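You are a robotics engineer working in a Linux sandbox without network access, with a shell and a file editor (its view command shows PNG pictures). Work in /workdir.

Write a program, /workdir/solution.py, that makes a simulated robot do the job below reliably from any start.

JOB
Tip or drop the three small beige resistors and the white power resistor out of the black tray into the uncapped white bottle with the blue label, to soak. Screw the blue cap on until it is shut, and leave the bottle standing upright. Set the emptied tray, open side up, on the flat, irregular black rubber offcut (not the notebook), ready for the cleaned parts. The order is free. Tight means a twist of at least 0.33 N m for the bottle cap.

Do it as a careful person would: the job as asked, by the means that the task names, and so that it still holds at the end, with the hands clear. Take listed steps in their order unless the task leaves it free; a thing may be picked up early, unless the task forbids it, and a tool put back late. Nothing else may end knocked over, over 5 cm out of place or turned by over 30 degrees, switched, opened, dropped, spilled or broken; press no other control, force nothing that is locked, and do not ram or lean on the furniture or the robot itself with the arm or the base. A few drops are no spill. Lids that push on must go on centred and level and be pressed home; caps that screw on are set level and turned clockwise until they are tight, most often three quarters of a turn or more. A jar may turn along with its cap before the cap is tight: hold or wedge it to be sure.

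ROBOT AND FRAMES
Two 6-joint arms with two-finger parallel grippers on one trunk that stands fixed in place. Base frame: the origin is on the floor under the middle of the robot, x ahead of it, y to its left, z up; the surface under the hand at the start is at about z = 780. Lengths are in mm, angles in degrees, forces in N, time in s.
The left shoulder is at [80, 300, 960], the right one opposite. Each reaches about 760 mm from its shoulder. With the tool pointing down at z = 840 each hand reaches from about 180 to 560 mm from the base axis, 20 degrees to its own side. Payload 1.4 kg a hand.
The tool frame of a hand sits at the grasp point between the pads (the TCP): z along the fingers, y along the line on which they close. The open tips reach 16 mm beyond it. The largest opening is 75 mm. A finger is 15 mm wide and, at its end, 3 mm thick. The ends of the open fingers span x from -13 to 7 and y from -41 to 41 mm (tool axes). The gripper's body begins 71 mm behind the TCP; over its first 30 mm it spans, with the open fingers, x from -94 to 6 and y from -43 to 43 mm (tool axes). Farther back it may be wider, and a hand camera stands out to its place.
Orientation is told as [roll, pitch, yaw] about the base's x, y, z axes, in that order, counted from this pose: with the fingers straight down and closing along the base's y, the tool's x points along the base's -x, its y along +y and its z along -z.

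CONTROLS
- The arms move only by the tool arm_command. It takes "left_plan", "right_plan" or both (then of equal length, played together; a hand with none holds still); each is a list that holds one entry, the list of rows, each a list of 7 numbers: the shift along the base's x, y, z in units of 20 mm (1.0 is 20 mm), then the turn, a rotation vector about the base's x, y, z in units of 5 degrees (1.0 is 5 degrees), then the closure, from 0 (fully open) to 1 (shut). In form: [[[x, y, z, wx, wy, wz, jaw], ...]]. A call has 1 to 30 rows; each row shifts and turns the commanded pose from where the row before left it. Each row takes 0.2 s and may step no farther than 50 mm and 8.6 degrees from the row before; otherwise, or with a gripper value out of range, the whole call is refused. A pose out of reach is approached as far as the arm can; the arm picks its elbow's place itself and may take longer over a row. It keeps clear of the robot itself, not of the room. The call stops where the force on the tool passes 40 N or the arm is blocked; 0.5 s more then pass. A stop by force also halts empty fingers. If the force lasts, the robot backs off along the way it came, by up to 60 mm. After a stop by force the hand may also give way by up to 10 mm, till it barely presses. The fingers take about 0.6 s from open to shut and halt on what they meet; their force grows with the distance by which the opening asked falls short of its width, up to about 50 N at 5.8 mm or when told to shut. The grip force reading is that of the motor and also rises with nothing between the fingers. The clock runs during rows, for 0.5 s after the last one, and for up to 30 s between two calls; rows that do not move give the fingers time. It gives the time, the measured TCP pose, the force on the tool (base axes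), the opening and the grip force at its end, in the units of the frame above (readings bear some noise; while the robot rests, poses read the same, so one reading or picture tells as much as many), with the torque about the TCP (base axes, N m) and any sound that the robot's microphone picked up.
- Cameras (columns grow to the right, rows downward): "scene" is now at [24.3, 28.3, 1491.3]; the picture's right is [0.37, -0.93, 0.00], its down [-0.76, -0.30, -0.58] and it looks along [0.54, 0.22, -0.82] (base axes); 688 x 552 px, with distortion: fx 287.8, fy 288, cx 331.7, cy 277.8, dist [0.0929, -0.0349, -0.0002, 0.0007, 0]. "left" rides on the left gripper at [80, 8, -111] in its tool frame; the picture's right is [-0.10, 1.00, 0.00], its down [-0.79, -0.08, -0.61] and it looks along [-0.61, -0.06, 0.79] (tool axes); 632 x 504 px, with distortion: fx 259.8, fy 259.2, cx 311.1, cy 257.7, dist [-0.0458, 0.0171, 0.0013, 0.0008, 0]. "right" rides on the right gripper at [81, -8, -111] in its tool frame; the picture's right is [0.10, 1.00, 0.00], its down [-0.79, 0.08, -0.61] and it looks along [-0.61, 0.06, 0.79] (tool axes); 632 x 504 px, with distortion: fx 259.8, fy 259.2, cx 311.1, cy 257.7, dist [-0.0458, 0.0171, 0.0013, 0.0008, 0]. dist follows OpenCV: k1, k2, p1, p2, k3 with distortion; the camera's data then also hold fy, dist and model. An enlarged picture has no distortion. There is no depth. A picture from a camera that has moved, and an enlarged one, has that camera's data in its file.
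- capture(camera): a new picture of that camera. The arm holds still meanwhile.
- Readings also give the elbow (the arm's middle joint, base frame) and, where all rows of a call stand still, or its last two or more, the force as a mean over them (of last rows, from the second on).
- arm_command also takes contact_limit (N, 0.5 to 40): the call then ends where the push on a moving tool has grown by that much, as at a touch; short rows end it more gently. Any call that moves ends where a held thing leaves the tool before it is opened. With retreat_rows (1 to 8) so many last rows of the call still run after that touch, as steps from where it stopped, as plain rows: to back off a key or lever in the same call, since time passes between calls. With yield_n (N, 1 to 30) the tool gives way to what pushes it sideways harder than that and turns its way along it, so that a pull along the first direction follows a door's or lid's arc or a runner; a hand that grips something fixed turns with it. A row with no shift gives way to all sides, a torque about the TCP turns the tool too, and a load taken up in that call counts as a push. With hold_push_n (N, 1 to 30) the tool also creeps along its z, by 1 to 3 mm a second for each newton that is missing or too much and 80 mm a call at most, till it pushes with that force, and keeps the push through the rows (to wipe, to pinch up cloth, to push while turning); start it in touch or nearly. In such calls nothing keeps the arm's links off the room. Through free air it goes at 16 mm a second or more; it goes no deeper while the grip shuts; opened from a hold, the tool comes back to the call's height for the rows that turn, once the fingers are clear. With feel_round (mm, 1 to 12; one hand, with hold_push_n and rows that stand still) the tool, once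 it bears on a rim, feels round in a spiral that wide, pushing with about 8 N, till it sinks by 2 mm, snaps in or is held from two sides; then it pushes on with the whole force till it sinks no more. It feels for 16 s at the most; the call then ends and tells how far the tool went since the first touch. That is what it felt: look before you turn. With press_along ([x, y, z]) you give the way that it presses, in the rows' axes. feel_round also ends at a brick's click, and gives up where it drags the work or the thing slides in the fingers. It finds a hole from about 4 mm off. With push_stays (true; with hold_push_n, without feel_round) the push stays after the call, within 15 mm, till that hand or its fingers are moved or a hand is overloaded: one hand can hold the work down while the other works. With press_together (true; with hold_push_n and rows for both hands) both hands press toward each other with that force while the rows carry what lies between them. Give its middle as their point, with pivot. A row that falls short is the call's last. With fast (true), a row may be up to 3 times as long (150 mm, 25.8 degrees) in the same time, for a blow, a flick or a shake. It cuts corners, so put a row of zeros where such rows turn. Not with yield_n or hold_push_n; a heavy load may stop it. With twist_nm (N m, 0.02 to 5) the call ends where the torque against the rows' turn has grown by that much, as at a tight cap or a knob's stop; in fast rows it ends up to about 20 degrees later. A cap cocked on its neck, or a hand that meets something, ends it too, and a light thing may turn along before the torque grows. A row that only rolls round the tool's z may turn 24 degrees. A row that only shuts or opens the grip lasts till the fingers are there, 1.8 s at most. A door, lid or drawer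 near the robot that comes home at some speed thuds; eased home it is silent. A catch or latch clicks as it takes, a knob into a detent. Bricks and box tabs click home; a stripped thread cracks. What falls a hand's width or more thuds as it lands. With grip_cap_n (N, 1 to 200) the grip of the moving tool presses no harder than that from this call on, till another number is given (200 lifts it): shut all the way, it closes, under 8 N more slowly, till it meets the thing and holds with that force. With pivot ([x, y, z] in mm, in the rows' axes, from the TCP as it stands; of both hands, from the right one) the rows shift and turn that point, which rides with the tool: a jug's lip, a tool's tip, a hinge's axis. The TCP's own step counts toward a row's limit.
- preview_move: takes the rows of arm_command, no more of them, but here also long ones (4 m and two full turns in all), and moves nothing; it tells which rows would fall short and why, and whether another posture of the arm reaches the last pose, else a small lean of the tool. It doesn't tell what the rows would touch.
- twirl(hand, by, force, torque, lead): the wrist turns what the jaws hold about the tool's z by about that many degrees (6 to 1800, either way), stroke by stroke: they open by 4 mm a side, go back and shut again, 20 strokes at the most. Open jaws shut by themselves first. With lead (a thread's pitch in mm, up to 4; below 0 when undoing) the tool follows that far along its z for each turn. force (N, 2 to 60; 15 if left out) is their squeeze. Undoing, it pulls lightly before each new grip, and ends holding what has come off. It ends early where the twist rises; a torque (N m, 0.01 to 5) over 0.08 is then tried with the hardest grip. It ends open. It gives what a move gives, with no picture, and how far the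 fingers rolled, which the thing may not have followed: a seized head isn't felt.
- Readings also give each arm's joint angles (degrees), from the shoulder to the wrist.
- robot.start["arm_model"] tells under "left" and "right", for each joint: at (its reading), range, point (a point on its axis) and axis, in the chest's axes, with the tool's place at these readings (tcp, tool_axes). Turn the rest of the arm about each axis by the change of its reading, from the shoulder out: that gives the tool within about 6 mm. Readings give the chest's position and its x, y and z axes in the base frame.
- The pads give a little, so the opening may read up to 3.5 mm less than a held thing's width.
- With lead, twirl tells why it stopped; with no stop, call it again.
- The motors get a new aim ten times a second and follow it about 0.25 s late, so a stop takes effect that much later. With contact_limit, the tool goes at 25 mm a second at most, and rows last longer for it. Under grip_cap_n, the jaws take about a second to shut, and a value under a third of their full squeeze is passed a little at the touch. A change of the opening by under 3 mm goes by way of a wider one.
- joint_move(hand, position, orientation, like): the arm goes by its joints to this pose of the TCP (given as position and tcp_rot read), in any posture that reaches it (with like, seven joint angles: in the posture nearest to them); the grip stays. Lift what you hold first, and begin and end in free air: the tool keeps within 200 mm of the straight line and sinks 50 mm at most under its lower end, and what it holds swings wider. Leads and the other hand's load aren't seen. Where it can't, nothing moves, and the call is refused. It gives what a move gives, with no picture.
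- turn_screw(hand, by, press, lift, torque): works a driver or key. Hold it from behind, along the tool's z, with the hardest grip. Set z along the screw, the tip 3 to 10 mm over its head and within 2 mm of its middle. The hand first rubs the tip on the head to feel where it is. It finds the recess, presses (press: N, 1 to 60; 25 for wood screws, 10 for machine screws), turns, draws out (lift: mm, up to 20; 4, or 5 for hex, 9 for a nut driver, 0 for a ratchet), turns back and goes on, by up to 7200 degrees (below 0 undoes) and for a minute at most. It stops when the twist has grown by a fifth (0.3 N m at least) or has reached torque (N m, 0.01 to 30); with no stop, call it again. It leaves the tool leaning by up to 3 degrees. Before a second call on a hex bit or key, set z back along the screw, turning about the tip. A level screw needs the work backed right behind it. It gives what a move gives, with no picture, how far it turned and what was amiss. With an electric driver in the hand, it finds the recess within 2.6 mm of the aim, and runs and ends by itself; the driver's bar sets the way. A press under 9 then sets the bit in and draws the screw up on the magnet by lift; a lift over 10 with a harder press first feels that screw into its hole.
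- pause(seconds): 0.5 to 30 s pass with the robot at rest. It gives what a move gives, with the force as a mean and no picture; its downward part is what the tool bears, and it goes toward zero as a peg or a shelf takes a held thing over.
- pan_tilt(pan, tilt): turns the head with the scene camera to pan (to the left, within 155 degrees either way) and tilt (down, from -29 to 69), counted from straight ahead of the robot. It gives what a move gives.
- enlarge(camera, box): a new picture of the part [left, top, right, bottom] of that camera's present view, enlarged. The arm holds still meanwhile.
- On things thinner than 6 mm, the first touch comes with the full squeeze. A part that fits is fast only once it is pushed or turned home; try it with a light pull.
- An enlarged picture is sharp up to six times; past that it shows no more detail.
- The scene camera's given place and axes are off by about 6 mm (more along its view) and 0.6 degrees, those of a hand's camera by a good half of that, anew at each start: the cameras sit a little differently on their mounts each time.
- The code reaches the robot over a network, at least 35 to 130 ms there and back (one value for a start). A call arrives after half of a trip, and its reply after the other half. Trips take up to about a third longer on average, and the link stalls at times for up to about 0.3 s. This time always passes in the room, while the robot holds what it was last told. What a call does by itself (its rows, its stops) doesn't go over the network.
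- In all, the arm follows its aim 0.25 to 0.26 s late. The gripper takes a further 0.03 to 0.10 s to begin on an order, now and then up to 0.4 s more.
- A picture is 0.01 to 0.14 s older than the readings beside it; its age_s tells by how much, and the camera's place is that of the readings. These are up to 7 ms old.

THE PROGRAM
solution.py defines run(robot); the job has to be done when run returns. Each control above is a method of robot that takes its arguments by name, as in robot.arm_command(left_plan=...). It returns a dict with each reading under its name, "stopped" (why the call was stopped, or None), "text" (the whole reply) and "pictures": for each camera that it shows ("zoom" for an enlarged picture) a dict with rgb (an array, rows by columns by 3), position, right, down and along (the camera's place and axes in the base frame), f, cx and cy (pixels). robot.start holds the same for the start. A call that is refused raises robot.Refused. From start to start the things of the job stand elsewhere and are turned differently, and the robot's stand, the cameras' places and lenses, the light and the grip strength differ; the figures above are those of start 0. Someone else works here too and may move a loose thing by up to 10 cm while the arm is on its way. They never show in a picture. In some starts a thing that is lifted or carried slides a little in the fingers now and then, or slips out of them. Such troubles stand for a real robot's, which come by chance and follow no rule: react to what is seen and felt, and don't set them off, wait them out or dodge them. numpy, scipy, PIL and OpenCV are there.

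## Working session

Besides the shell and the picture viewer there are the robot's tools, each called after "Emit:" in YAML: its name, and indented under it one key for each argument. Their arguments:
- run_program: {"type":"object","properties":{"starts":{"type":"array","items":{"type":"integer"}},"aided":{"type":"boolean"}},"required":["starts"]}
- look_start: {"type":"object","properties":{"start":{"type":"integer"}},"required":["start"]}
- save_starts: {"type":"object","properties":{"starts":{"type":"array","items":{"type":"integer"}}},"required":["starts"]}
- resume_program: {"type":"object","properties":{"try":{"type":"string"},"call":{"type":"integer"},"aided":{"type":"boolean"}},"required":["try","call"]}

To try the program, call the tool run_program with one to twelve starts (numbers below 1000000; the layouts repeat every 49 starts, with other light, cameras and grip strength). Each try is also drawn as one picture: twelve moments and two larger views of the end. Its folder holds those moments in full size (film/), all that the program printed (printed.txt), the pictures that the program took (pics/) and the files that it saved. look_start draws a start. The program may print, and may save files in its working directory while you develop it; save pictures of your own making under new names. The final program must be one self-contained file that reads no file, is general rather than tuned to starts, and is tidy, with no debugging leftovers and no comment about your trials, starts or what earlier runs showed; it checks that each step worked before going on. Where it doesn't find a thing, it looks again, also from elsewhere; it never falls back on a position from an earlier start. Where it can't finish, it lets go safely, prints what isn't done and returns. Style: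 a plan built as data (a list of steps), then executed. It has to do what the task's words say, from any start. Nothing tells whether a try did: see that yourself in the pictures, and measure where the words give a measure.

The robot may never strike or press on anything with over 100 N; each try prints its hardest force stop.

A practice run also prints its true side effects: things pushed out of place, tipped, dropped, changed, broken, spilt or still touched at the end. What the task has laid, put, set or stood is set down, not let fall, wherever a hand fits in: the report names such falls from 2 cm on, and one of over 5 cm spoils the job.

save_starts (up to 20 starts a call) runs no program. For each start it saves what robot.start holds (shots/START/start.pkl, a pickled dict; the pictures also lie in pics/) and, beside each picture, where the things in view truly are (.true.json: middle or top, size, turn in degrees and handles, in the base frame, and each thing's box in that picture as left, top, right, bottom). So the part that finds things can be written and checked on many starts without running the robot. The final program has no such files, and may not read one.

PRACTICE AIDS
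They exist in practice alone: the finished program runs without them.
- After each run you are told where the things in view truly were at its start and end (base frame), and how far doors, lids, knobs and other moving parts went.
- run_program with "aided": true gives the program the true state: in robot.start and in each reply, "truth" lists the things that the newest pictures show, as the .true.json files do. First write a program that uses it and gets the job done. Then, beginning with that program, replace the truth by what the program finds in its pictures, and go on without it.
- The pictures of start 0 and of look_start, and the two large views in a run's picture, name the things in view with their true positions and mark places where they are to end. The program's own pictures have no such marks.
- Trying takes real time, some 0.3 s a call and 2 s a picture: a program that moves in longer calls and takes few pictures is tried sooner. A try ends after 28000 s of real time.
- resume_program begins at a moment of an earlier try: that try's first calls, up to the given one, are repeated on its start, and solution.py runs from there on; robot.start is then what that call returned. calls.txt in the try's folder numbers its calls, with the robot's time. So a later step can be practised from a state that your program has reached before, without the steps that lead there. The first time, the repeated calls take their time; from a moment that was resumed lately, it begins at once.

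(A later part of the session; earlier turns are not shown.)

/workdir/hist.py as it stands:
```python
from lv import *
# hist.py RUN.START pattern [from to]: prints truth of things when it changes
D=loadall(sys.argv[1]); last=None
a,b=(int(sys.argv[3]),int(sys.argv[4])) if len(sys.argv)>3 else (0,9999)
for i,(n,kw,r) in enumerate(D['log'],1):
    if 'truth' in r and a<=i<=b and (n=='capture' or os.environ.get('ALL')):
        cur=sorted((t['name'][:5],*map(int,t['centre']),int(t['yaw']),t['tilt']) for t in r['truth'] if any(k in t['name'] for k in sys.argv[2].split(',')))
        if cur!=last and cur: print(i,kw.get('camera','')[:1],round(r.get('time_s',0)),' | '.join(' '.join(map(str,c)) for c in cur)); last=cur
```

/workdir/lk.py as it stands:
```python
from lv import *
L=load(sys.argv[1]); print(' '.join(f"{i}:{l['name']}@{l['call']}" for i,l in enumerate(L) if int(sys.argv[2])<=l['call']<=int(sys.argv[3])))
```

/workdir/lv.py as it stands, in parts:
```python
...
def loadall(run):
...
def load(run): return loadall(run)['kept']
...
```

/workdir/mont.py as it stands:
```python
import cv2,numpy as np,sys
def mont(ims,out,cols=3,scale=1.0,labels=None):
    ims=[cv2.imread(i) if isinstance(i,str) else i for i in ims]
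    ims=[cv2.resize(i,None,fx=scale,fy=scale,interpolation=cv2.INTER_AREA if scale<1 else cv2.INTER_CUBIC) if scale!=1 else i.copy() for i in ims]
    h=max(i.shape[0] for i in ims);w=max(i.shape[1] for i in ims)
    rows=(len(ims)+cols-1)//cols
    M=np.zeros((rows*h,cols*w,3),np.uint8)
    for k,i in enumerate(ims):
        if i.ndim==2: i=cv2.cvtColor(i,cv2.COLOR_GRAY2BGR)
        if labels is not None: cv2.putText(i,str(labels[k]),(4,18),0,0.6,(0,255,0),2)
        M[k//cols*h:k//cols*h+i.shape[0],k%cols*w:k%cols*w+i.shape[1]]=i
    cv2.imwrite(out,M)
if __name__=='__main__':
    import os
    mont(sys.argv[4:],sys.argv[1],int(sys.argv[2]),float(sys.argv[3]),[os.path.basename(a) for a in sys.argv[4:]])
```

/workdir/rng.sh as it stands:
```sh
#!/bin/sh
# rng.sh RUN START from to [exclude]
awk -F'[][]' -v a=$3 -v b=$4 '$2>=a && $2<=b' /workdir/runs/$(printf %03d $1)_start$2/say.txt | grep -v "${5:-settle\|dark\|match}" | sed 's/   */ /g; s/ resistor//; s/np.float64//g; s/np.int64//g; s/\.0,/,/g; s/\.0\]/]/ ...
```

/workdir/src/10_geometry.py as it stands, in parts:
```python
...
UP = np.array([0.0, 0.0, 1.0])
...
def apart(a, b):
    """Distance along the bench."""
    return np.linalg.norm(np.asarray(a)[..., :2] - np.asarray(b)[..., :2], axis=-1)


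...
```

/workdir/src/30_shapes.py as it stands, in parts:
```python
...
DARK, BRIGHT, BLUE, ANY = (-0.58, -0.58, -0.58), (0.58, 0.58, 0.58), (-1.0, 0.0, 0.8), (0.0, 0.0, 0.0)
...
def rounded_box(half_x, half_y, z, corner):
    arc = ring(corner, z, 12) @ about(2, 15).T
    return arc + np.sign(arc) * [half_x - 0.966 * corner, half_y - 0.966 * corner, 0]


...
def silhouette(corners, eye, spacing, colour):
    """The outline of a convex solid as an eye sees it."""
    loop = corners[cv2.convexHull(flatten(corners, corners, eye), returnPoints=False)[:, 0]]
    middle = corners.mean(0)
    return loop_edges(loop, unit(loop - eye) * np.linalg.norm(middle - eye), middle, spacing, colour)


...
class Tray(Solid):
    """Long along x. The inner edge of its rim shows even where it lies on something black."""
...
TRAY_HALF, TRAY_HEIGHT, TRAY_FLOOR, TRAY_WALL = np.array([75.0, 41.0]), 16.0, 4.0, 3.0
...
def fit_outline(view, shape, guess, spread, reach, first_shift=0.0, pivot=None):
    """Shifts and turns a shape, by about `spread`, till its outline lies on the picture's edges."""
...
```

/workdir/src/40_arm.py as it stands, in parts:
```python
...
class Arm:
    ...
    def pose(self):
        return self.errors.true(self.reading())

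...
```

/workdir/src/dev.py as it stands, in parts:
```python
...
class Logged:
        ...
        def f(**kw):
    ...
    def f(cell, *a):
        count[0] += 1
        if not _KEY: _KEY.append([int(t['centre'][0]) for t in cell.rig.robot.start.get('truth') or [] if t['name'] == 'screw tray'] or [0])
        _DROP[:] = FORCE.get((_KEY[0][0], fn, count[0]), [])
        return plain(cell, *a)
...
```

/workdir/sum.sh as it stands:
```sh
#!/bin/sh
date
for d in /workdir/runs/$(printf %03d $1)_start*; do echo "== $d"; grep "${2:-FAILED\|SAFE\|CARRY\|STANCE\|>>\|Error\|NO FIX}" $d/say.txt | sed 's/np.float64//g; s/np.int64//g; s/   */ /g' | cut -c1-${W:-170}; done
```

Emit:
run_program:
  starts: [66,67,68,70,71,74,76,77,78,81,85,86]
  aided: true

```text
start 66: the program ran to its end; ended at 600 s after 442 calls; force stops 0; side effects: none; picture: runs/021_start66/film.png
truly, at the start (base frame, mm): small resistor middle [544.0, -246.0, 788.0], turned 77.0 degrees; alcohol bottle middle [453.0, 166.0, 852.0], turned 78.0 degrees; small resistor middle [519.0, -241.0, 788.0], turned 77.0 degrees; small resistor middle [471.0, -229.0, 788.0], turned 77.0 degrees; power resistor middle [495.0, -235.0, 789.0], turned 77.0 degrees; screw tray middle [500.0, -236.0, 788.0], turned 77.0 degrees; antistatic rubber offcut middle [463.0, -12.0, 781.0], turned -90.0 degrees; bottle cap middle [570.0, 210.0, 787.0], turned -90.0 degrees; empty antistatic bag middle [508.0, -26.0, 784.0], turned -52.0 degrees; nine volt battery middle [718.0, -220.0, 804.0], turned -102.0 degrees; marker pen middle [703.0, 120.0, 789.0], turned 28.0 degrees; notebook middle [778.0, 310.0, 786.0], turned -77.0 degrees; cross screwdriver middle [788.0, -90.0, 795.0], turned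 -28.0 degrees
truly, at the end (base frame, mm): alcohol bottle middle [452.0, 171.0, 852.0], turned 75.0 degrees; screw tray middle [454.0, -3.0, 794.0], turned 89.0 degrees; antistatic rubber offcut middle [463.0, -12.0, 781.0], turned -90.0 degrees
Done.

start 67: the program ran to its end; ended at 700 s after 497 calls; force stops 0; side effects: none; picture: runs/021_start67/film.png
truly, at the start (base frame, mm): small resistor middle [513.0, -200.0, 788.0], turned -163.0 degrees; alcohol bottle middle [442.0, 198.0, 852.0], turned -130.0 degrees; small resistor middle [520.0, -224.0, 788.0], turned -163.0 degrees; small resistor middle [535.0, -272.0, 788.0], turned -163.0 degrees; power resistor middle [527.0, -248.0, 789.0], turned -163.0 degrees; screw tray middle [526.0, -243.0, 788.0], turned -164.0 degrees; antistatic rubber offcut middle [455.0, -39.0, 781.0], turned -90.0 degrees; empty antistatic bag middle [500.0, -53.0, 784.0], turned -52.0 degrees; nine volt battery middle [710.0, -247.0, 804.0], turned -102.0 degrees; marker pen middle [695.0, 93.0, 789.0], turned 28.0 degrees; notebook middle [770.0, 283.0, 786.0], turned -77.0 degrees; glass fuse middle [680.0, -550.0, 783.0], turned -20.0 degrees; cross screwdriver middle [780.0, -117.0, 795.0], turned -28.0 degrees
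truly, at the end (base frame, mm): alcohol bottle middle [404.0, 198.0, 852.0], turned -130.0 degrees; screw tray middle [444.0, -27.0, 793.0], turned -90.0 degrees; antistatic rubber offcut middle [455.0, -38.0, 781.0], turned -90.0 degrees
Done.

start 68: the program ran to its end; ended at 653 s after 506 calls; force stops 0; side effects: none; picture: runs/021_start68/film.png
truly, at the start (base frame, mm): small resistor middle [247.0, -354.0, 788.0], turned -114.0 degrees; alcohol bottle middle [571.0, -42.0, 852.0], turned 36.0 degrees; small resistor middle [270.0, -364.0, 788.0], turned -114.0 degrees; small resistor middle [315.0, -385.0, 788.0], turned -114.0 degrees; power resistor middle [292.0, -375.0, 789.0], turned -114.0 degrees; screw tray middle [288.0, -373.0, 788.0], turned -114.0 degrees; antistatic rubber offcut middle [430.0, -284.0, 781.0], turned -135.0 degrees; empty antistatic bag middle [452.0, -326.0, 784.0], turned -97.0 degrees; bottle cap middle [552.0, -255.0, 787.0], turned -135.0 degrees; marker pen middle [693.0, -361.0, 789.0], turned -17.0 degrees; cross screwdriver middle [605.0, -569.0, 795.0], turned -73.0 degrees
truly, at the end (base frame, mm): small resistor middle [576.0, -56.0, 788.0], turned -60.0 degrees; alcohol bottle middle [560.0, -66.0, 852.0], turned 31.0 degrees; small resistor middle [572.0, -72.0, 804.0], turned 94.0 degrees; small resistor middle [579.0, -64.0, 801.0], turned 95.0 degrees; power resistor middle [559.0, -67.0, 801.0], turned 160.0 degrees; screw tray middle [430.0, -271.0, 794.0], turned -135.0 degrees; antistatic rubber offcut middle [430.0, -284.0, 781.0], turned -135.0 degrees; glass fuse middle [127.0, -905.0, 783.0], turned -65.0 degrees
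Done.

start 70: the program ran to its end; ended at 581 s after 437 calls; force stops 0; side effects: none; picture: runs/021_start70/film.png
truly, at the start (base frame, mm): small resistor middle [538.0, -200.0, 788.0], turned -178.0 degrees; alcohol bottle middle [408.0, 233.0, 852.0], turned -84.0 degrees; small resistor middle [539.0, -225.0, 788.0], turned -178.0 degrees; small resistor middle [541.0, -275.0, 788.0], turned -178.0 degrees; power resistor middle [540.0, -250.0, 789.0], turned -178.0 degrees; screw tray middle [540.0, -245.0, 788.0], turned -178.0 degrees; antistatic rubber offcut middle [455.0, 20.0, 781.0], turned -90.0 degrees; bottle cap middle [520.0, 210.0, 787.0], turned -90.0 degrees; empty antistatic bag middle [500.0, 6.0, 784.0], turned -52.0 degrees; nine volt battery middle [710.0, -188.0, 804.0], turned -102.0 degrees; glass fuse middle [680.0, -550.0, 783.0], turned -20.0 degrees; marker pen middle [695.0, 152.0, 789.0], turned 28.0 degrees; circuit board middle [770.0, -490.0, 787.0], turned -96.0 degrees
truly, at the end (base frame, mm): alcohol bottle middle [407.0, 234.0, 852.0], turned -85.0 degrees; screw tray middle [448.0, 34.0, 793.0], turned -89.0 degrees; antistatic rubber offcut middle [455.0, 20.0, 781.0], turned -90.0 degrees
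truly, parts that move: spray button slides from 0 (shut) to 6 (open) mm: -0 at the start, -0 to -0 on the way, -0 at the end
Done.

start 71: the program ran to its end; ended at 575 s after 445 calls; force stops 0; side effects: none; picture: runs/021_start71/film.png
truly, at the start (base frame, mm): small resistor middle [526.0, -193.0, 788.0], turned -55.0 degrees; alcohol bottle middle [431.0, 158.0, 852.0], turned 104.0 degrees; small resistor middle [547.0, -179.0, 788.0], turned -55.0 degrees; small resistor middle [587.0, -150.0, 788.0], turned -55.0 degrees; power resistor middle [567.0, -164.0, 789.0], turned -55.0 degrees; screw tray middle [563.0, -167.0, 788.0], turned -55.0 degrees; antistatic rubber offcut middle [467.0, 38.0, 781.0], turned -90.0 degrees; bottle cap middle [570.0, 260.0, 787.0], turned -90.0 degrees; empty antistatic bag middle [512.0, 24.0, 784.0], turned -52.0 degrees; marker pen middle [707.0, 170.0, 789.0], turned 28.0 degrees; blackened fuse middle [720.0, -400.0, 783.0], turned 10.0 degrees; nine volt battery middle [722.0, -170.0, 804.0], turned -102.0 degrees; notebook middle [782.0, 360.0, 786.0], turned -77.0 degrees; black test probe middle [580.0, -694.0, 790.0], turned -87.0 degrees
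truly, at the end (base frame, mm): alcohol bottle middle [432.0, 160.0, 852.0], turned 103.0 degrees; screw tray middle [458.0, 49.0, 793.0], turned -91.0 degrees; antistatic rubber offcut middle [467.0, 39.0, 781.0], turned -90.0 degrees
Done.

start 74: the program ran to its end; ended at 702 s after 505 calls; force stops 0; side effects: none; picture: runs/021_start74/film.png
truly, at the start (base frame, mm): small resistor middle [553.0, -178.0, 788.0], turned 112.0 degrees; alcohol bottle middle [381.0, 161.0, 852.0], turned -130.0 degrees; small resistor middle [530.0, -188.0, 788.0], turned 112.0 degrees; small resistor middle [483.0, -206.0, 788.0], turned 112.0 degrees; power resistor middle [506.0, -197.0, 789.0], turned 112.0 degrees; screw tray middle [511.0, -195.0, 788.0], turned 112.0 degrees; antistatic rubber offcut middle [405.0, 44.0, 781.0], turned -90.0 degrees; bottle cap middle [470.0, 210.0, 787.0], turned -90.0 degrees; marker pen middle [645.0, 176.0, 789.0], turned 28.0 degrees; empty antistatic bag middle [450.0, 30.0, 784.0], turned -52.0 degrees; nine volt battery middle [660.0, -164.0, 804.0], turned -102.0 degrees; notebook middle [720.0, 366.0, 786.0], turned -77.0 degrees; glass fuse middle [630.0, -550.0, 783.0], turned -20.0 degrees; pliers middle [723.0, 84.0, 788.0], turned 18.0 degrees; lithium cell middle [797.0, -283.0, 794.0], turned -86.0 degrees; lithium cell middle [799.0, -308.0, 794.0], turned -86.0 degrees
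truly, at the end (base frame, mm): alcohol bottle middle [379.0, 163.0, 852.0], turned -131.0 degrees; screw tray middle [396.0, 53.0, 794.0], turned 89.0 degrees; antistatic rubber offcut middle [405.0, 44.0, 781.0], turned -90.0 degrees
truly, parts that move: spray button slides from 0 (shut) to 6 (open) mm: -0 at the start, -0 to -0 on the way, -0 at the end
Trying to drop the resistors into the bottle: the small resistor is no longer seen where it was.
Done.

start 76: the program ran to its end; ended at 729 s after 520 calls; force stops 0; side effects: none; picture: runs/021_start76/film.png
truly, at the start (base frame, mm): small resistor middle [411.0, -303.0, 788.0], turned -33.0 degrees; alcohol bottle middle [433.0, 187.0, 852.0], turned -1.0 degrees; small resistor middle [424.0, -282.0, 788.0], turned -33.0 degrees; small resistor middle [451.0, -240.0, 788.0], turned -33.0 degrees; power resistor middle [438.0, -261.0, 789.0], turned -33.0 degrees; screw tray middle [435.0, -265.0, 788.0], turned -33.0 degrees; antistatic rubber offcut middle [422.0, -12.0, 781.0], turned -90.0 degrees; empty antistatic bag middle [467.0, -26.0, 784.0], turned -52.0 degrees; nine volt battery middle [677.0, -220.0, 804.0], turned -102.0 degrees; marker pen middle [662.0, 120.0, 789.0], turned 28.0 degrees; notebook middle [737.0, 310.0, 786.0], turned -77.0 degrees; cross screwdriver middle [747.0, -90.0, 795.0], turned -28.0 degrees; pliers middle [740.0, 28.0, 788.0], turned 18.0 degrees
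truly, at the end (base frame, mm): alcohol bottle middle [410.0, 189.0, 852.0], turned -4.0 degrees; screw tray middle [413.0, -1.0, 794.0], turned -90.0 degrees; antistatic rubber offcut middle [422.0, -12.0, 781.0], turned -90.0 degrees
Trying to set the tray on the rubber offcut: the tray is no longer seen where it was.
Trying to set the tray on the rubber offcut: the tray is no longer seen where it was.
Done.

start 77: the program ran to its end; ended at 712 s after 511 calls; force stops 0; side effects: none; picture: runs/021_start77/film.png
truly, at the start (base frame, mm): small resistor middle [428.0, -76.0, 788.0], turned -166.0 degrees; alcohol bottle middle [458.0, 302.0, 852.0], turned -126.0 degrees; small resistor middle [434.0, -101.0, 788.0], turned -166.0 degrees; small resistor middle [446.0, -149.0, 788.0], turned -166.0 degrees; power resistor middle [440.0, -125.0, 789.0], turned -166.0 degrees; screw tray middle [439.0, -120.0, 788.0], turned -166.0 degrees; antistatic rubber offcut middle [455.0, 48.0, 781.0], turned -90.0 degrees; bottle cap middle [520.0, 210.0, 787.0], turned -90.0 degrees; empty antistatic bag middle [500.0, 34.0, 784.0], turned -52.0 degrees; marker pen middle [695.0, 180.0, 789.0], turned 28.0 degrees; nine volt battery middle [710.0, -160.0, 804.0], turned -102.0 degrees; notebook middle [770.0, 370.0, 786.0], turned -77.0 degrees; pliers middle [773.0, 88.0, 788.0], turned 18.0 degrees
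truly, at the end (base frame, mm): alcohol bottle middle [433.0, 287.0, 852.0], turned -126.0 degrees; screw tray middle [446.0, 60.0, 793.0], turned 90.0 degrees; antistatic rubber offcut middle [455.0, 48.0, 781.0], turned -90.0 degrees
truly, parts that move: spray button slides from 0 (shut) to 6 (open) mm: -0 at the start, -0 to -0 on the way, -0 at the end
Done.

start 78: the program ran to its end; ended at 743 s after 560 calls; force stops 0; side effects: none; picture: runs/021_start78/film.png
truly, at the start (base frame, mm): small resistor middle [482.0, -139.0, 788.0], turned -167.0 degrees; alcohol bottle middle [536.0, 261.0, 852.0], turned 5.0 degrees; small resistor middle [487.0, -164.0, 788.0], turned -167.0 degrees; small resistor middle [499.0, -212.0, 788.0], turned -167.0 degrees; power resistor middle [493.0, -188.0, 789.0], turned -167.0 degrees; screw tray middle [492.0, -183.0, 788.0], turned -167.0 degrees; antistatic rubber offcut middle [505.0, -10.0, 781.0], turned -90.0 degrees; bottle cap middle [570.0, 160.0, 787.0], turned -90.0 degrees; empty antistatic bag middle [550.0, -24.0, 784.0], turned -52.0 degrees; nine volt battery middle [760.0, -218.0, 804.0], turned -102.0 degrees; marker pen middle [745.0, 122.0, 789.0], turned 28.0 degrees; notebook middle [820.0, 312.0, 786.0], turned -77.0 degrees
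truly, at the end (base frame, mm): alcohol bottle middle [520.0, 249.0, 852.0], turned 0.0 degrees; screw tray middle [497.0, 3.0, 793.0], turned -90.0 degrees; antistatic rubber offcut middle [505.0, -10.0, 781.0], turned -90.0 degrees
truly, parts that move: spray button slides from 0 (shut) to 6 (open) mm: -0 at the start, -0 to -0 on the way, -0 at the end
Done.

start 81: the program ran to its end; ended at 572 s after 440 calls; force stops 0; side effects: none; picture: runs/021_start81/film.png
truly, at the start (base frame, mm): small resistor middle [547.0, -314.0, 788.0], turned 40.0 degrees; alcohol bottle middle [384.0, 145.0, 852.0], turned 101.0 degrees; small resistor middle [531.0, -295.0, 788.0], turned 40.0 degrees; small resistor middle [499.0, -257.0, 788.0], turned 40.0 degrees; power resistor middle [515.0, -276.0, 789.0], turned 40.0 degrees; screw tray middle [518.0, -280.0, 788.0], turned 40.0 degrees; antistatic rubber offcut middle [455.0, -62.0, 781.0], turned -90.0 degrees; bottle cap middle [520.0, 210.0, 787.0], turned -90.0 degrees; black test probe middle [530.0, -744.0, 790.0], turned -87.0 degrees; red test probe middle [530.0, -771.0, 790.0], turned -87.0 degrees; notebook middle [770.0, 260.0, 786.0], turned -77.0 degrees; marker pen middle [695.0, 70.0, 789.0], turned 28.0 degrees; empty antistatic bag middle [500.0, -76.0, 784.0], turned -52.0 degrees; glass fuse middle [680.0, -550.0, 783.0], turned -20.0 degrees; blackened fuse middle [670.0, -450.0, 783.0], turned 10.0 degrees; black test lead middle [376.0, -998.0, 786.0]
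truly, at the end (base frame, mm): alcohol bottle middle [384.0, 149.0, 852.0], turned 100.0 degrees; screw tray middle [445.0, -47.0, 793.0], turned 90.0 degrees; antistatic rubber offcut middle [455.0, -62.0, 781.0], turned -90.0 degrees
Done.

start 85: the program ran to its end; ended at 745 s after 586 calls; force stops 0; side effects: none; picture: runs/021_start85/film.png
truly, at the start (base frame, mm): small resistor middle [507.0, -173.0, 788.0], turned 109.0 degrees; alcohol bottle middle [500.0, 184.0, 852.0], turned -111.0 degrees; small resistor middle [484.0, -181.0, 788.0], turned 109.0 degrees; small resistor middle [437.0, -198.0, 788.0], turned 109.0 degrees; power resistor middle [460.0, -190.0, 789.0], turned 109.0 degrees; screw tray middle [465.0, -188.0, 788.0], turned 109.0 degrees; antistatic rubber offcut middle [405.0, 8.0, 781.0], turned -90.0 degrees; bottle cap middle [470.0, 260.0, 787.0], turned -90.0 degrees; nine volt battery middle [660.0, -200.0, 804.0], turned -102.0 degrees; marker pen middle [645.0, 140.0, 789.0], turned 28.0 degrees; empty antistatic bag middle [450.0, -6.0, 784.0], turned -52.0 degrees; notebook middle [720.0, 330.0, 786.0], turned -77.0 degrees; circuit board middle [720.0, -440.0, 787.0], turned -96.0 degrees; cross screwdriver middle [730.0, -70.0, 795.0], turned -28.0 degrees; lithium cell middle [799.0, -258.0, 794.0], turned -86.0 degrees; lithium cell middle [797.0, -233.0, 794.0], turned -86.0 degrees
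truly, at the end (base frame, mm): alcohol bottle middle [495.0, 151.0, 852.0], turned -111.0 degrees; screw tray middle [397.0, 18.0, 794.0], turned 90.0 degrees; antistatic rubber offcut middle [405.0, 8.0, 781.0], turned -90.0 degrees
Trying to drop the resistors into the bottle: the small resistor is no longer seen where it was.
Trying to set the tray on the rubber offcut: the right hand was stopped: stopped in row 10 (right hand): the held thing left the tool; the commanded pose is now the measured one.
Done.

start 86: the program ran to its end; ended at 614 s after 460 calls; force stops 0; side effects: none; picture: runs/021_start86/film.png
truly, at the start (base frame, mm): small resistor middle [480.0, -123.0, 788.0], turned 153.0 degrees; alcohol bottle middle [382.0, 211.0, 852.0], turned 95.0 degrees; small resistor middle [469.0, -145.0, 788.0], turned 153.0 degrees; small resistor middle [446.0, -190.0, 788.0], turned 153.0 degrees; power resistor middle [458.0, -167.0, 789.0], turned 153.0 degrees; screw tray middle [460.0, -163.0, 788.0], turned 153.0 degrees; antistatic rubber offcut middle [405.0, 14.0, 781.0], turned -90.0 degrees; bottle cap middle [470.0, 160.0, 787.0], turned -90.0 degrees; nine volt battery middle [660.0, -194.0, 804.0], turned -102.0 degrees; marker pen middle [645.0, 146.0, 789.0], turned 28.0 degrees; empty antistatic bag middle [450.0, 0.0, 784.0], turned -52.0 degrees; notebook middle [720.0, 336.0, 786.0], turned -77.0 degrees; glass fuse middle [630.0, -600.0, 783.0], turned -20.0 degrees; circuit board middle [720.0, -540.0, 787.0], turned -96.0 degrees; lithium cell middle [797.0, -333.0, 794.0], turned -86.0 degrees; cross screwdriver middle [730.0, -64.0, 795.0], turned -28.0 degrees
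truly, at the end (base frame, mm): alcohol bottle middle [383.0, 214.0, 852.0], turned 94.0 degrees; screw tray middle [395.0, 29.0, 793.0], turned 90.0 degrees; antistatic rubber offcut middle [405.0, 14.0, 781.0], turned -90.0 degrees
truly, parts that move: spray button slides from 0 (shut) to 6 (open) mm: -0 at the start, -0 to -0 on the way, -0 at the end
Done.
```

```bash
cd /workdir && W=130 ./sum.sh 21 'FAILED\|SAFE\|AGAIN\|>>\|NO FIX\| z ' | cut -c1-120; echo; python hist.py 21.76 tray 440 520; python hist.py 21.85 tray 430 560
```

```text
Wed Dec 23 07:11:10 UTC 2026
== /workdir/runs/021_start66
[287] z [ 0.8 -1. 9.5 -0.1 -0.4 0.2]
== /workdir/runs/021_start67
[347] z [ 0.1 0.3 8.6 0.4 -0.2 0. ]
== /workdir/runs/021_start68
[321] z [ 0.1 -0.3 7.3 -0.1 0.4 -0.3]
== /workdir/runs/021_start70
[289] z [ 0.6 0.4 9.5 0.2 -0.1 0.2]
== /workdir/runs/021_start71
[294] z [-0.4 -0.5 8.7 0.1 -0.2 -0.1]
== /workdir/runs/021_start74
[227] FAILED the small resistor is no longer seen where it was
[345] z [ 1.5 -1. 9.1 -0.3 -0.2 0.1]
== /workdir/runs/021_start76
[337] z [ 0.3 0.7 7.4 0.1 -0.1 0.1]
[462] FAILED the tray is no longer seen where it was
[477] FAILED the tray is no longer seen where it was
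== /workdir/runs/021_start77
[327] z [-0.1 -0.4 6.9 0. -0.1 -0.2]
== /workdir/runs/021_start78
[375] z [-1.4 0.7 6.8 0.1 0. 0.1]
== /workdir/runs/021_start81
[291] z [-0.6 -0.1 9.9 -0.1 -0.1 -0. ]
== /workdir/runs/021_start85
[237] FAILED the small resistor is no longer seen where it was
[399] z [ 0.1 -0.4 7.8 -0.3 0.2 -0.2]
[538] >> arm_command stopped in row 10 (right hand): the held thing left the tool; the commanded pose is now the measure
[538] FAILED the right hand was stopped: stopped in row 10 (right hand): the held thing left the tool; the commanded pos
== /workdir/runs/021_start86
[308] z [-0.6 0.3 6. -0. 0.1 0.2]

444 s 0 screw 435 -265 788 -33 0
456 r 0 cell  850 -320 788 -86 0 | screw 435 -265 788 -33 0
467 s 0 screw 435 -265 788 -33 0
476 r 0 cell  850 -320 788 -86 0 | screw 435 -265 788 -33 0
480 s 0 screw 435 -265 788 -33 0
506 r 0 screw 414 -4 806 -90 1
515 s 0 screw 413 -1 794 -90 3
510 s 0 screw 467 -187 788 109 0
522 r 0 cell  800 -270 788 -86 0 | screw 467 -187 788 109 0
543 s 0 screw 452 -151 788 104 0
553 r 0 cell  800 -270 788 -86 0 | screw 452 -151 788 104 0
```

```bash
cd /workdir && W=150 ./rng.sh 21 76 444 505 'settle\|match\|route\| go \|dark'; python lk.py 21.76 450 505; python hist.py 21.74 small 205 240;  python hist.py 21.85 small 215 250
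```

```text
[445] examine scene bottle [-0.5 -8.7 7.3 0. -0.1 0. ] 0.88
[445] found bottle <[414.8 194.5 780. ] x[1, 0, 0] z[0, 0, 1]>
[446] on neck scene <[ -1.1 -0.6 134.2] x[1, -0, 0.03] z[-0.03, -0.01, 1]> 1.0
[446] TRUTH [('alcohol', [410, 189, 852], -4, 0)]
[448] examine scene tray [-1.6 0.1 0. 0.1 -0.1 2.8] 0.86
[448] found tray <[ 436.4 -258.9 780. ] x[0.55, 0.84, 0] z[-0, -0, 1]>
[450] examine scene offcut [ 1.7 1.4 0.3 0. -0.1 -0.7] 0.92
[450] found offcut <[424.7 -5.6 780.3] x[1, -0.01, 0] z[-0, -0, 1]>
[450] SEAT <[ 22.8 -262.1 -3.1] x[0.54, 0.84, -0] z[0, -0, 1]>
[450] 07:02:08 76 ACT set the tray on the rubber offcut
[452] examine scene bottle [-0.7 -8.9 7.3 0. -0.1 0. ] 0.87
[452] found bottle <[414.8 194.5 780. ] x[1, 0, 0] z[0, 0, 1]>
[452] CARRY tray right <[-26.5 -39.5 22. ] x[-1, 0, 0] z[0, 0, -1]> <[416.8 3.5 783.3] x[1, -0.01, 0] z[0, 0, 1]>
[456] fix right [ 0.3 -0.6 0.6 0. 0.1 0. ]
[457] examine right tray [ 0.1 0.7 -0.1 0. 0.1 0.1] 0.67
[461] fix right [-0.6 0.2 -0.4 -0.1 -0. -0. ]
[462] examine right tray [-0.2 -0.1 -0.1 0. -0.1 0.1] 0.61
[462] FAILED the tray is no longer seen where it was
[468] examine scene tray [-1.6 0.1 0. 0.1 -0.1 2.8] 0.86
[468] found tray <[ 436.4 -258.9 780. ] x[0.55, 0.84, 0] z[-0, -0, 1]>
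[470] examine scene offcut [ 1.7 1.4 0.3 0. -0.1 -0.7] 0.92
[470] found offcut <[424.7 -5.6 780.3] x[1, -0.01, 0] z[-0, -0, 1]>
[470] SEAT <[ 22.8 -262.1 -3.1] x[0.54, 0.84, -0] z[0, -0, 1]>
[470] 07:02:52 83 ACT set the tray on the rubber offcut
[472] examine scene bottle [-0.6 -8.7 7.3 0. -0.1 0. ] 0.88
[472] found bottle <[414.8 194.5 780. ] x[1, 0, 0] z[0, 0, 1]>
[472] CARRY tray right <[-26.5 -39.5 22. ] x[-1, 0, 0] z[0, 0, -1]> <[416.8 3.5 783.3] x[1, -0.01, 0] z[0, 0, 1]>
[476] fix right [ 0.5 -0.2 0.4 0. 0. -0. ]
[477] examine right tray [ 0. 0.7 -0.2 0. 0. 0.1] 0.64
[477] FAILED the tray is no longer seen where it was
[481] examine scene tray [-1.6 0.1 0. 0.1 -0.1 2.8] 0.86
[481] found tray <[ 436.4 -258.9 780. ] x[0.55, 0.84, 0] z[-0, -0, 1]>
[483] examine scene offcut [ 1.7 1.4 0.3 0. -0.1 -0.7] 0.92
[483] found offcut <[424.7 -5.6 780.3] x[1, -0.01, 0] z[-0, -0, 1]>
[483] SEAT <[ 22.8 -262.1 -3.1] x[0.54, 0.84, -0] z[0, -0, 1]>
[483] 07:03:26 89 ACT set the tray on the rubber offcut
[485] examine scene bottle [-0.6 -8.8 7.3 0. -0.1 0. ] 0.88
[485] found bottle <[414.8 194.5 780. ] x[1, 0, 0] z[0, 0, 1]>
[485] CARRY tray right <[-5.8 39.5 22.8] x[-0.97, 0, -0.26] z[0.26, 0, -0.97]> <[416.8 3.5 783.3] x[1, -0.01, 0] z[0, 0, 1]>
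[489] fix right [-0. -1.7 0.4 -0.2 -0.1 0.1]
[490] examine right tray [ 0.3 -0.5 -0.1 -0.1 0. 0.2] 0.8
[495] fix right [-0.2 1.1 -0.2 -0.2 0. -0.1]
[496] examine right tray [-0.2 0.5 -0.1 -0.1 0.1 -0.2] 0.82
[501] gripped tray 1.8 59.9 [ 0.1 0.7 0.2 0.1 -0. -0.1]
[502] TRUTH [('screw t', [434, -264, 801], -33, 0)]
[503] in hand 1.8 [ 0.4 -39.6 23.5] [ 0.7 -0.1 -0. -0. -0. 0. ] 0.88
177:offcut@450 178:scene@451 179:bottle@452 180:wide@456 181:tray@457 182:wide@461 183:tray@462 184:scene@467 185:tray@468 186:scene@469 187:offcut@470 188:scene@471 189:bottle@472 190:wide@476 191:tray@477 192:scene@480 193:tray@481 194:scene@482 195:offcut@483 196:scene@484 197:bottle@485 198:wide@489 199:tray@490 200:wide@495 201:tray@496 202:held@503
217 s 0 small 389 178 800 -25 58 | small 394 163 799 96 75 | small 532 -187 788 112 0
226 r 0 small 389 178 800 -25 58 | small 394 163 799 96 75 | small 473 -204 788 113 0
227 s 0 small 439 -197 788 109 0 | small 510 -173 788 109 0 | small 511 159 788 -60 0
236 r 0 small 492 -188 788 111 0 | small 510 -173 788 109 0 | small 511 159 788 -60 0
```

```bash
cd /workdir && python lv.py 21.76 2 0.85 181 183 191 201
```

```text
(no output)
```

View /workdir/v/a.png

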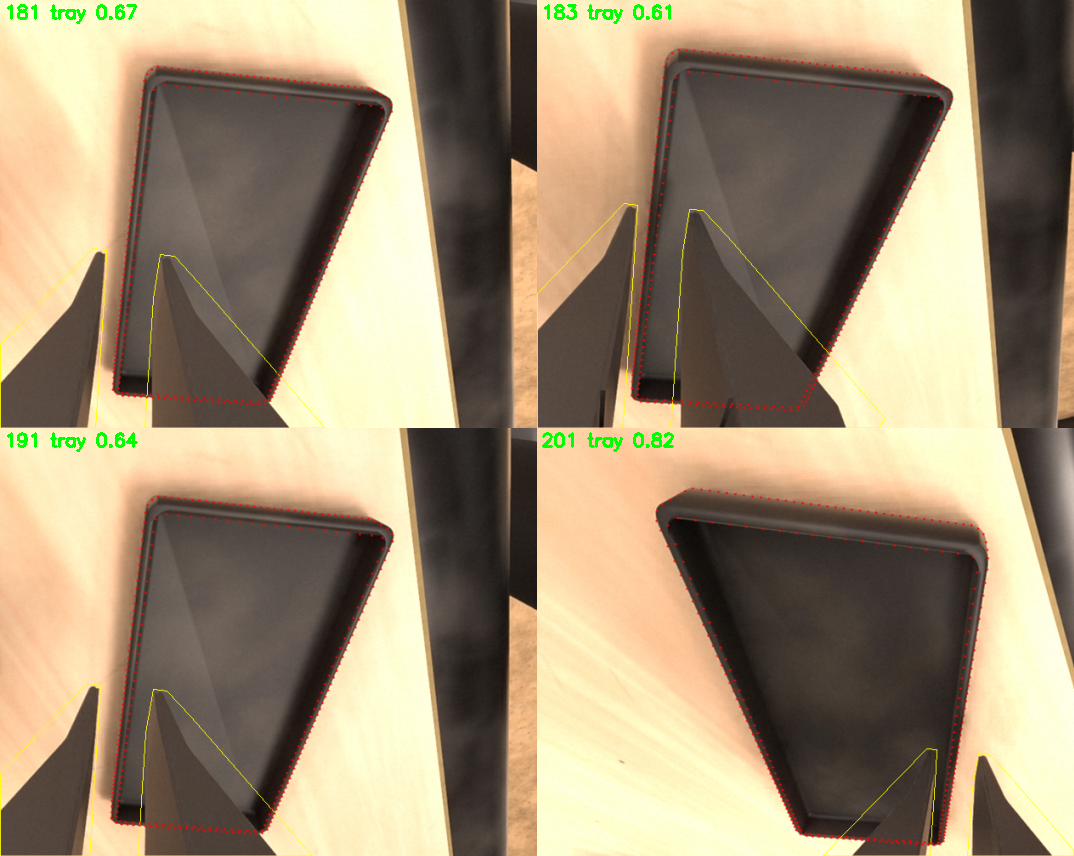

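```bash
cd /workdir && cat t34.py; cat > t35.py <<'E'
from lv import *
from multiprocessing import Pool
def one(d):
    run=d[5:8]+'.'+d.split('start')[1]
    try: D=loadall(run)
    except Exception as e: return []
    out=[]
    for i,k in enumerate(D['kept']):
        nm=k.get('shape',k['name'])
        if 'support' in k:
            T=None
            for n,kw,r in reversed(D['log'][:k['call']]):
                key={'tray':'screw tray','bottle':'alcohol','cap':'bottle cap','offcut':'offcut'}.get(nm,nm)
                c=[t for t in r.get('truth',[]) if key in t['name']]
                if c: T=c;break
            e=min(apart(t['centre'],k['fit'].p) for t in T) if T and k['name']!='held' else -1
            out.append((run,i,nm,k['name']=='held',k.get('camera','gauge')=='scene',k['support'],e))
    return out
R=sum(Pool(4).map(one,sorted(glob.glob('runs/02[01]_*'))),[])
for nm in ['tray','bottle','cap','offcut','small resistor','power resistor']:
    for held,scene in [(0,1),(0,0),(1,0)]:
        r=[x for x in R if x[2]==nm and x[3]==held and x[4]==scene]
        if not r: continue
        t=sorted((round(x[5],2),x[0],x[1]) for x in r if x[6]<22); f=sorted((round(x[5],2),x[0],x[1]) for x in r if x[6]>=22)
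        print(nm,'held' if held else 'scene' if scene else 'hand',len(t),'low',[(float(a),b,c) for a,b,c in t[:5]],'| false',len(f),[(float(a),b,c) for a,b,c in f[-3:]])
E
python t35.py; nproc
```

```text
from lv import *
from multiprocessing import Pool
from collections import defaultdict
def one(s):
    out=[];n=defaultdict(int)
    zc=[int(x[1:x.index(']')]) for x in open(rundir(s)+'/say.txt') if '] z [' in x]
    for l in load(s):
        if 'camera' in l and l['name'] in SH and l['support']>SH[l['name']].least_support:
            capped=l['name']=='bottle' and zc and l['call']>zc[0]
            k=('capped' if capped else l['name'],l['camera']=='scene'); n[k]+=1
            if n[k]%4!=1 or n[k]>9: continue
            sh=SH[k[0]]; d=12 if k[1] else 6
            f=best_fit(l['view'],sh,l['fit'].moved([d/4,-d/4,0]),[d,d,1,.4,.4,0 if sh.is_round else 5])
            out.append((k,l['support'],f.support,np.linalg.norm(f.pose.p-l['fit'].p)))
    return out
cv2.setNumThreads(1)
with Pool(2) as p: R=sum(p.map(one,[sys.argv[1]+'.'+d.split('start')[1] for d in glob.glob(f'runs/{int(sys.argv[1]):03d}_*')]),[])
for k in sorted({r[0] for r in R}):
    A=np.array([r[1:] for r in R if r[0]==k]); print(k,len(A),'old',np.percentile(A[:,0],[0,10,50]),'new',np.percentile(A[:,1],[0,10,50]),'d',np.percentile(A[:,2],[50,100]))
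tray scene 231 low [(0.44, '020.15', 187), (0.47, '020.8', 223), (0.51, '020.9', 204), (0.59, '020.3', 196), (0.59, '021.68', 182)] | false 12 [(0.59, '021.70', 171), (0.88, '021.70', 68), (0.88, '021.70', 172)]
tray hand 60 low [(0.61, '021.76', 183), (0.64, '021.76', 191), (0.65, '020.14', 49), (0.65, '021.77', 175), (0.66, '021.77', 177)] | false 0 []
tray held 55 low [(0.51, '020.10', 69), (0.53, '020.10', 71), (0.6, '020.14', 52), (0.63, '020.14', 50), (0.73, '021.77', 178)] | false 0 []
bottle scene 460 low [(0.54, '020.13', 165), (0.56, '020.15', 156), (0.57, '020.10', 181), (0.57, '020.11', 146), (0.58, '020.8', 192)] | false 17 [(0.1, '020.13', 11), (0.12, '020.30', 28), (0.13, '020.30', 12)]
bottle hand 891 low [(0.67, '021.71', 146), (0.67, '021.71', 148), (0.67, '021.71', 150), (0.68, '020.3', 173), (0.68, '021.71', 149)] | false 13 [(0.93, '021.70', 133), (0.96, '021.70', 132), (0.98, '021.70', 137)]
bottle held 34 low [(0.29, '020.8', 44), (0.34, '020.8', 42), (0.36, '021.85', 44), (0.38, '021.85', 42), (0.79, '020.13', 42)] | false 0 []
cap scene 54 low [(0.3, '021.76', 30), (0.33, '021.67', 30), (0.5, '021.74', 28), (0.5, '021.74', 33), (0.5, '021.74', 142)] | false 53 [(0.35, '021.74', 31), (0.99, '021.70', 124), (1.0, '021.70', 29)]
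cap hand 151 low [(0.47, '021.67', 33), (0.7, '021.76', 33), (0.83, '020.14', 189), (0.85, '020.30', 192), (0.86, '020.10', 194)] | false 63 [(0.88, '021.70', 153), (1.0, '021.70', 128), (1.0, '021.70', 130)]
cap held 86 low [(0.95, '021.78', 159), (0.97, '020.11', 132), (0.97, '020.11', 134), (0.97, '020.11', 136), (0.97, '021.67', 159)] | false 0 []
offcut scene 76 low [(0.81, '020.11', 180), (0.82, '020.11', 31), (0.82, '020.8', 31), (0.82, '020.8', 212), (0.83, '020.11', 166)] | false 0 []
small resistor hand 151 low [(0.97, '020.2', 73), (0.98, '020.10', 123), (0.98, '020.14', 120), (0.98, '020.2', 75), (0.98, '020.3', 73)] | false 3 [(0.0, '020.9', 84), (0.0, '021.74', 98), (0.0, '021.85', 94)]
small resistor held 186 low [(0.45, '020.8', 122), (0.55, '020.3', 105), (0.75, '020.3', 100), (0.79, '020.13', 94), (0.8, '020.16', 116)] | false 0 []
power resistor hand 48 low [(0.96, '020.13', 48), (0.98, '020.14', 93), (0.98, '020.2', 38), (0.98, '020.3', 56), (0.98, '021.67', 59)] | false 0 []
power resistor held 58 low [(0.73, '021.86', 48), (0.76, '021.67', 67), (0.87, '020.13', 56), (0.89, '020.7', 93), (0.89, '021.78', 56)] | false 0 []
2
```

```bash
cd /workdir && cat > t36.py <<'E'
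from lv import *
import lv
from multiprocessing import Pool
cv2.setNumThreads(1)
def variants():
    V={}
    for nm,col,ins,dz in [('cur',DARK,2.6,0.4),('any',ANY,2.6,0.4),('any2',ANY,2.9,0.8)]:
        t=Tray(); t.rim=silhouette(rounded_box(*(TRAY_HALF - ins), TRAY_HEIGHT - dz, 3.0), 1e4 * UP, 4.0, col); V[nm]=t
    return V
def one(d):
    run=d[5:8]+'.'+d.split('start')[1]
    L=load(run); out=[]
    ks=[i for i,k in enumerate(L) if k.get('shape',k['name'])=='tray' and 'fit' in k]
    for i in ks:
        k=L[i]; kind='held' if k['name']=='held' else 'hand' if k['camera']!='scene' else 'last' if k['call']>L[-1]['call']-14 else 'scene'
        if kind=='scene' and i!=ks[1]: continue
        r=[]
        for nm,t in variants().items():
            f=fit_outline(k['view'],t,k['fit'],[2,2,1,.4,.4,2],2); r+=[f.support,np.linalg.norm(f.pose.p-k['fit'].p)]
        out.append((kind,run,i,k['support'],*r))
    return out
R=sum(Pool(2).map(one,sorted(glob.glob('runs/02[01]_*'))),[])
for kind in ['scene','last','hand','held']:
    r=sorted([x for x in R if x[0]==kind],key=lambda x:x[3]); A=np.array([x[3:] for x in r])
    print(kind,len(r),np.median(A,0))
    for x in r[:9]: print('   ',x[1:3],np.array(x[3:]))
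E
python t36.py
```

```text
scene 24 [0.93 0.93 0.06 0.93 0.06 0.9  0.19]
    ('020.11', 24) [0.82 0.84 0.06 0.84 0.06 0.8  0.12]
    ('021.76', 23) [0.86 0.86 0.01 0.86 0.01 0.82 0.11]
    ('021.71', 23) [0.86 0.87 0.14 0.89 0.14 0.93 0.33]
    ('021.86', 24) [0.86 0.86 0.   0.86 0.   0.88 0.09]
    ('021.70', 24) [0.88 0.88 0.19 0.88 0.19 0.85 0.14]
    ('020.7', 23) [0.88 0.88 0.13 0.88 0.13 0.85 0.14]
    ('020.2', 24) [0.9  0.89 0.14 0.89 0.14 0.79 0.19]
    ('021.67', 23) [0.91 0.92 0.02 0.92 0.02 0.86 0.18]
    ('020.9', 23) [0.91 0.91 0.02 0.9  0.02 0.91 0.29]
last 29 [0.76 0.78 0.35 0.79 0.35 0.7  0.48]
    ('020.15', 187) [0.44 0.44 0.51 0.45 0.51 0.37 0.5 ]
    ('020.11', 177) [0.44 0.47 0.38 0.48 0.36 0.34 0.39]
    ('020.16', 191) [0.45 0.46 0.3  0.45 0.3  0.43 0.38]
    ('021.67', 196) [0.45 0.46 0.35 0.46 0.35 0.39 0.34]
    ('020.8', 223) [0.47 0.47 0.19 0.46 0.21 0.39 0.45]
    ('020.14', 220) [0.48 0.48 0.07 0.48 0.07 0.45 0.43]
    ('021.74', 198) [0.49 0.49 0.16 0.48 0.16 0.46 0.46]
    ('020.9', 204) [0.51 0.51 0.35 0.51 0.38 0.34 0.31]
    ('021.85', 218) [0.52 0.52 0.61 0.51 0.62 0.42 0.58]
hand 60 [0.84 0.85 0.05 0.86 0.05 0.77 0.11]
    ('021.76', 183) [0.61 0.61 0.03 0.69 0.16 0.67 0.23]
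    ('021.76', 191) [0.64 0.64 0.11 0.68 0.1  0.61 0.2 ]
    ('021.77', 175) [0.65 0.67 0.2  0.73 0.19 0.73 0.07]
    ('020.14', 49) [0.65 0.65 0.01 0.72 0.03 0.73 0.01]
    ('021.77', 177) [0.66 0.66 0.02 0.72 0.02 0.71 0.05]
    ('020.14', 47) [0.67 0.67 0.05 0.72 0.03 0.71 0.05]
    ('021.76', 181) [0.67 0.67 0.06 0.72 0.07 0.59 0.09]
    ('020.10', 68) [0.7  0.7  0.02 0.68 0.03 0.67 0.02]
    ('020.10', 207) [0.7  0.7  0.04 0.7  0.04 0.71 0.03]
held 55 [0.87 0.85 0.05 0.85 0.05 0.74 0.08]
    ('020.10', 69) [0.51 0.53 0.22 0.51 0.25 0.42 0.15]
    ('020.10', 71) [0.53 0.52 0.03 0.51 0.03 0.47 0.28]
    ('020.14', 52) [0.6  0.58 0.1  0.62 0.11 0.63 0.1 ]
    ('020.14', 50) [0.63 0.62 0.02 0.65 0.04 0.65 0.03]
    ('021.77', 178) [0.73 0.72 0.1  0.78 0.1  0.69 0.11]
    ('021.86', 172) [0.74 0.74 0.05 0.74 0.05 0.72 0.07]
    ('020.10', 208) [0.75 0.75 0.21 0.74 0.26 0.71 0.42]
    ('020.8', 221) [0.76 0.76 0.03 0.77 0.03 0.79 0.05]
    ('020.30', 206) [0.77 0.76 0.08 0.78 0.08 0.74 0.06]
```

```bash
cd /workdir && for d in runs/02[01]_*; do echo -n "$d: "; tail -12 $d/say.txt | grep "examine.*tray\|SEAT" | sed 's/.*examine \([a-z]*\) tray.*\] /\1 /; s/.*SEAT//; s/x\[.*//' | tr '\n' ' '; echo; done; python lv.py 20.15 2 0.8 187 188; cp v/a.png v/b.png; python lv.py 20.10 2 0.8 69 71;  python -c "
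import cv2,numpy as np
a,b=cv2.imread('v/a.png'),cv2.imread('v/b.png'); w=min(a.shape[1],b.shape[1]); cv2.imwrite('v/a.png',np.vstack([b[:,:w],a[:,:w]]))"
```

```text
runs/020_start10: 
runs/020_start11: scene 0.44 scene 0.84  <[-3.8  1.9  4.6]  
runs/020_start13: 
runs/020_start14: scene 0.48 scene 0.82  <[ 5.6  0.2 -0.7]  
runs/020_start15: scene 0.44 scene 0.83  <[-0.7  0.4  3.9]  
runs/020_start16: scene 0.45 scene 0.81  <[3.9 0.  1. ]  
runs/020_start2: scene 0.76  <[0.2 1.9 1.5]  
runs/020_start3: scene 0.59 scene 0.84  <[-2.1  2.9  4. ]  
runs/020_start30: scene 0.76  <[5.3 1.4 0.8]  
runs/020_start7: 
runs/020_start8: scene 0.47 scene 0.78  <[-0.7 -1.8  3.6]  
runs/020_start9: scene 0.51 scene 0.84  <[1.5 5.  1.9]  
runs/021_start66: scene 0.74  <[ 5.  -0.   0.7]  
runs/021_start67: scene 0.45 scene 0.84  <[2.1 1.7 1.3]  
runs/021_start68: 
runs/021_start70: scene 0.59 scene 0.88  <[1.3 4.7 1.7]  
runs/021_start71: scene 0.77  <[4.  1.7 1.6]  
runs/021_start74: scene 0.49 scene 0.85  <[-0.3 -0.7  2.4]  
runs/021_start76: scene 0.83  <[4.1 1.2 0.6]  
runs/021_start77: 
runs/021_start78: 
runs/021_start81: scene 0.75  <[-2.3  5.6  3.9]  
runs/021_start85: scene 0.52 scene 0.87  <[-0.5  0.1  4.2]  
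runs/021_start86: scene 0.9  <[-1.3  4.7  2.3]  
```

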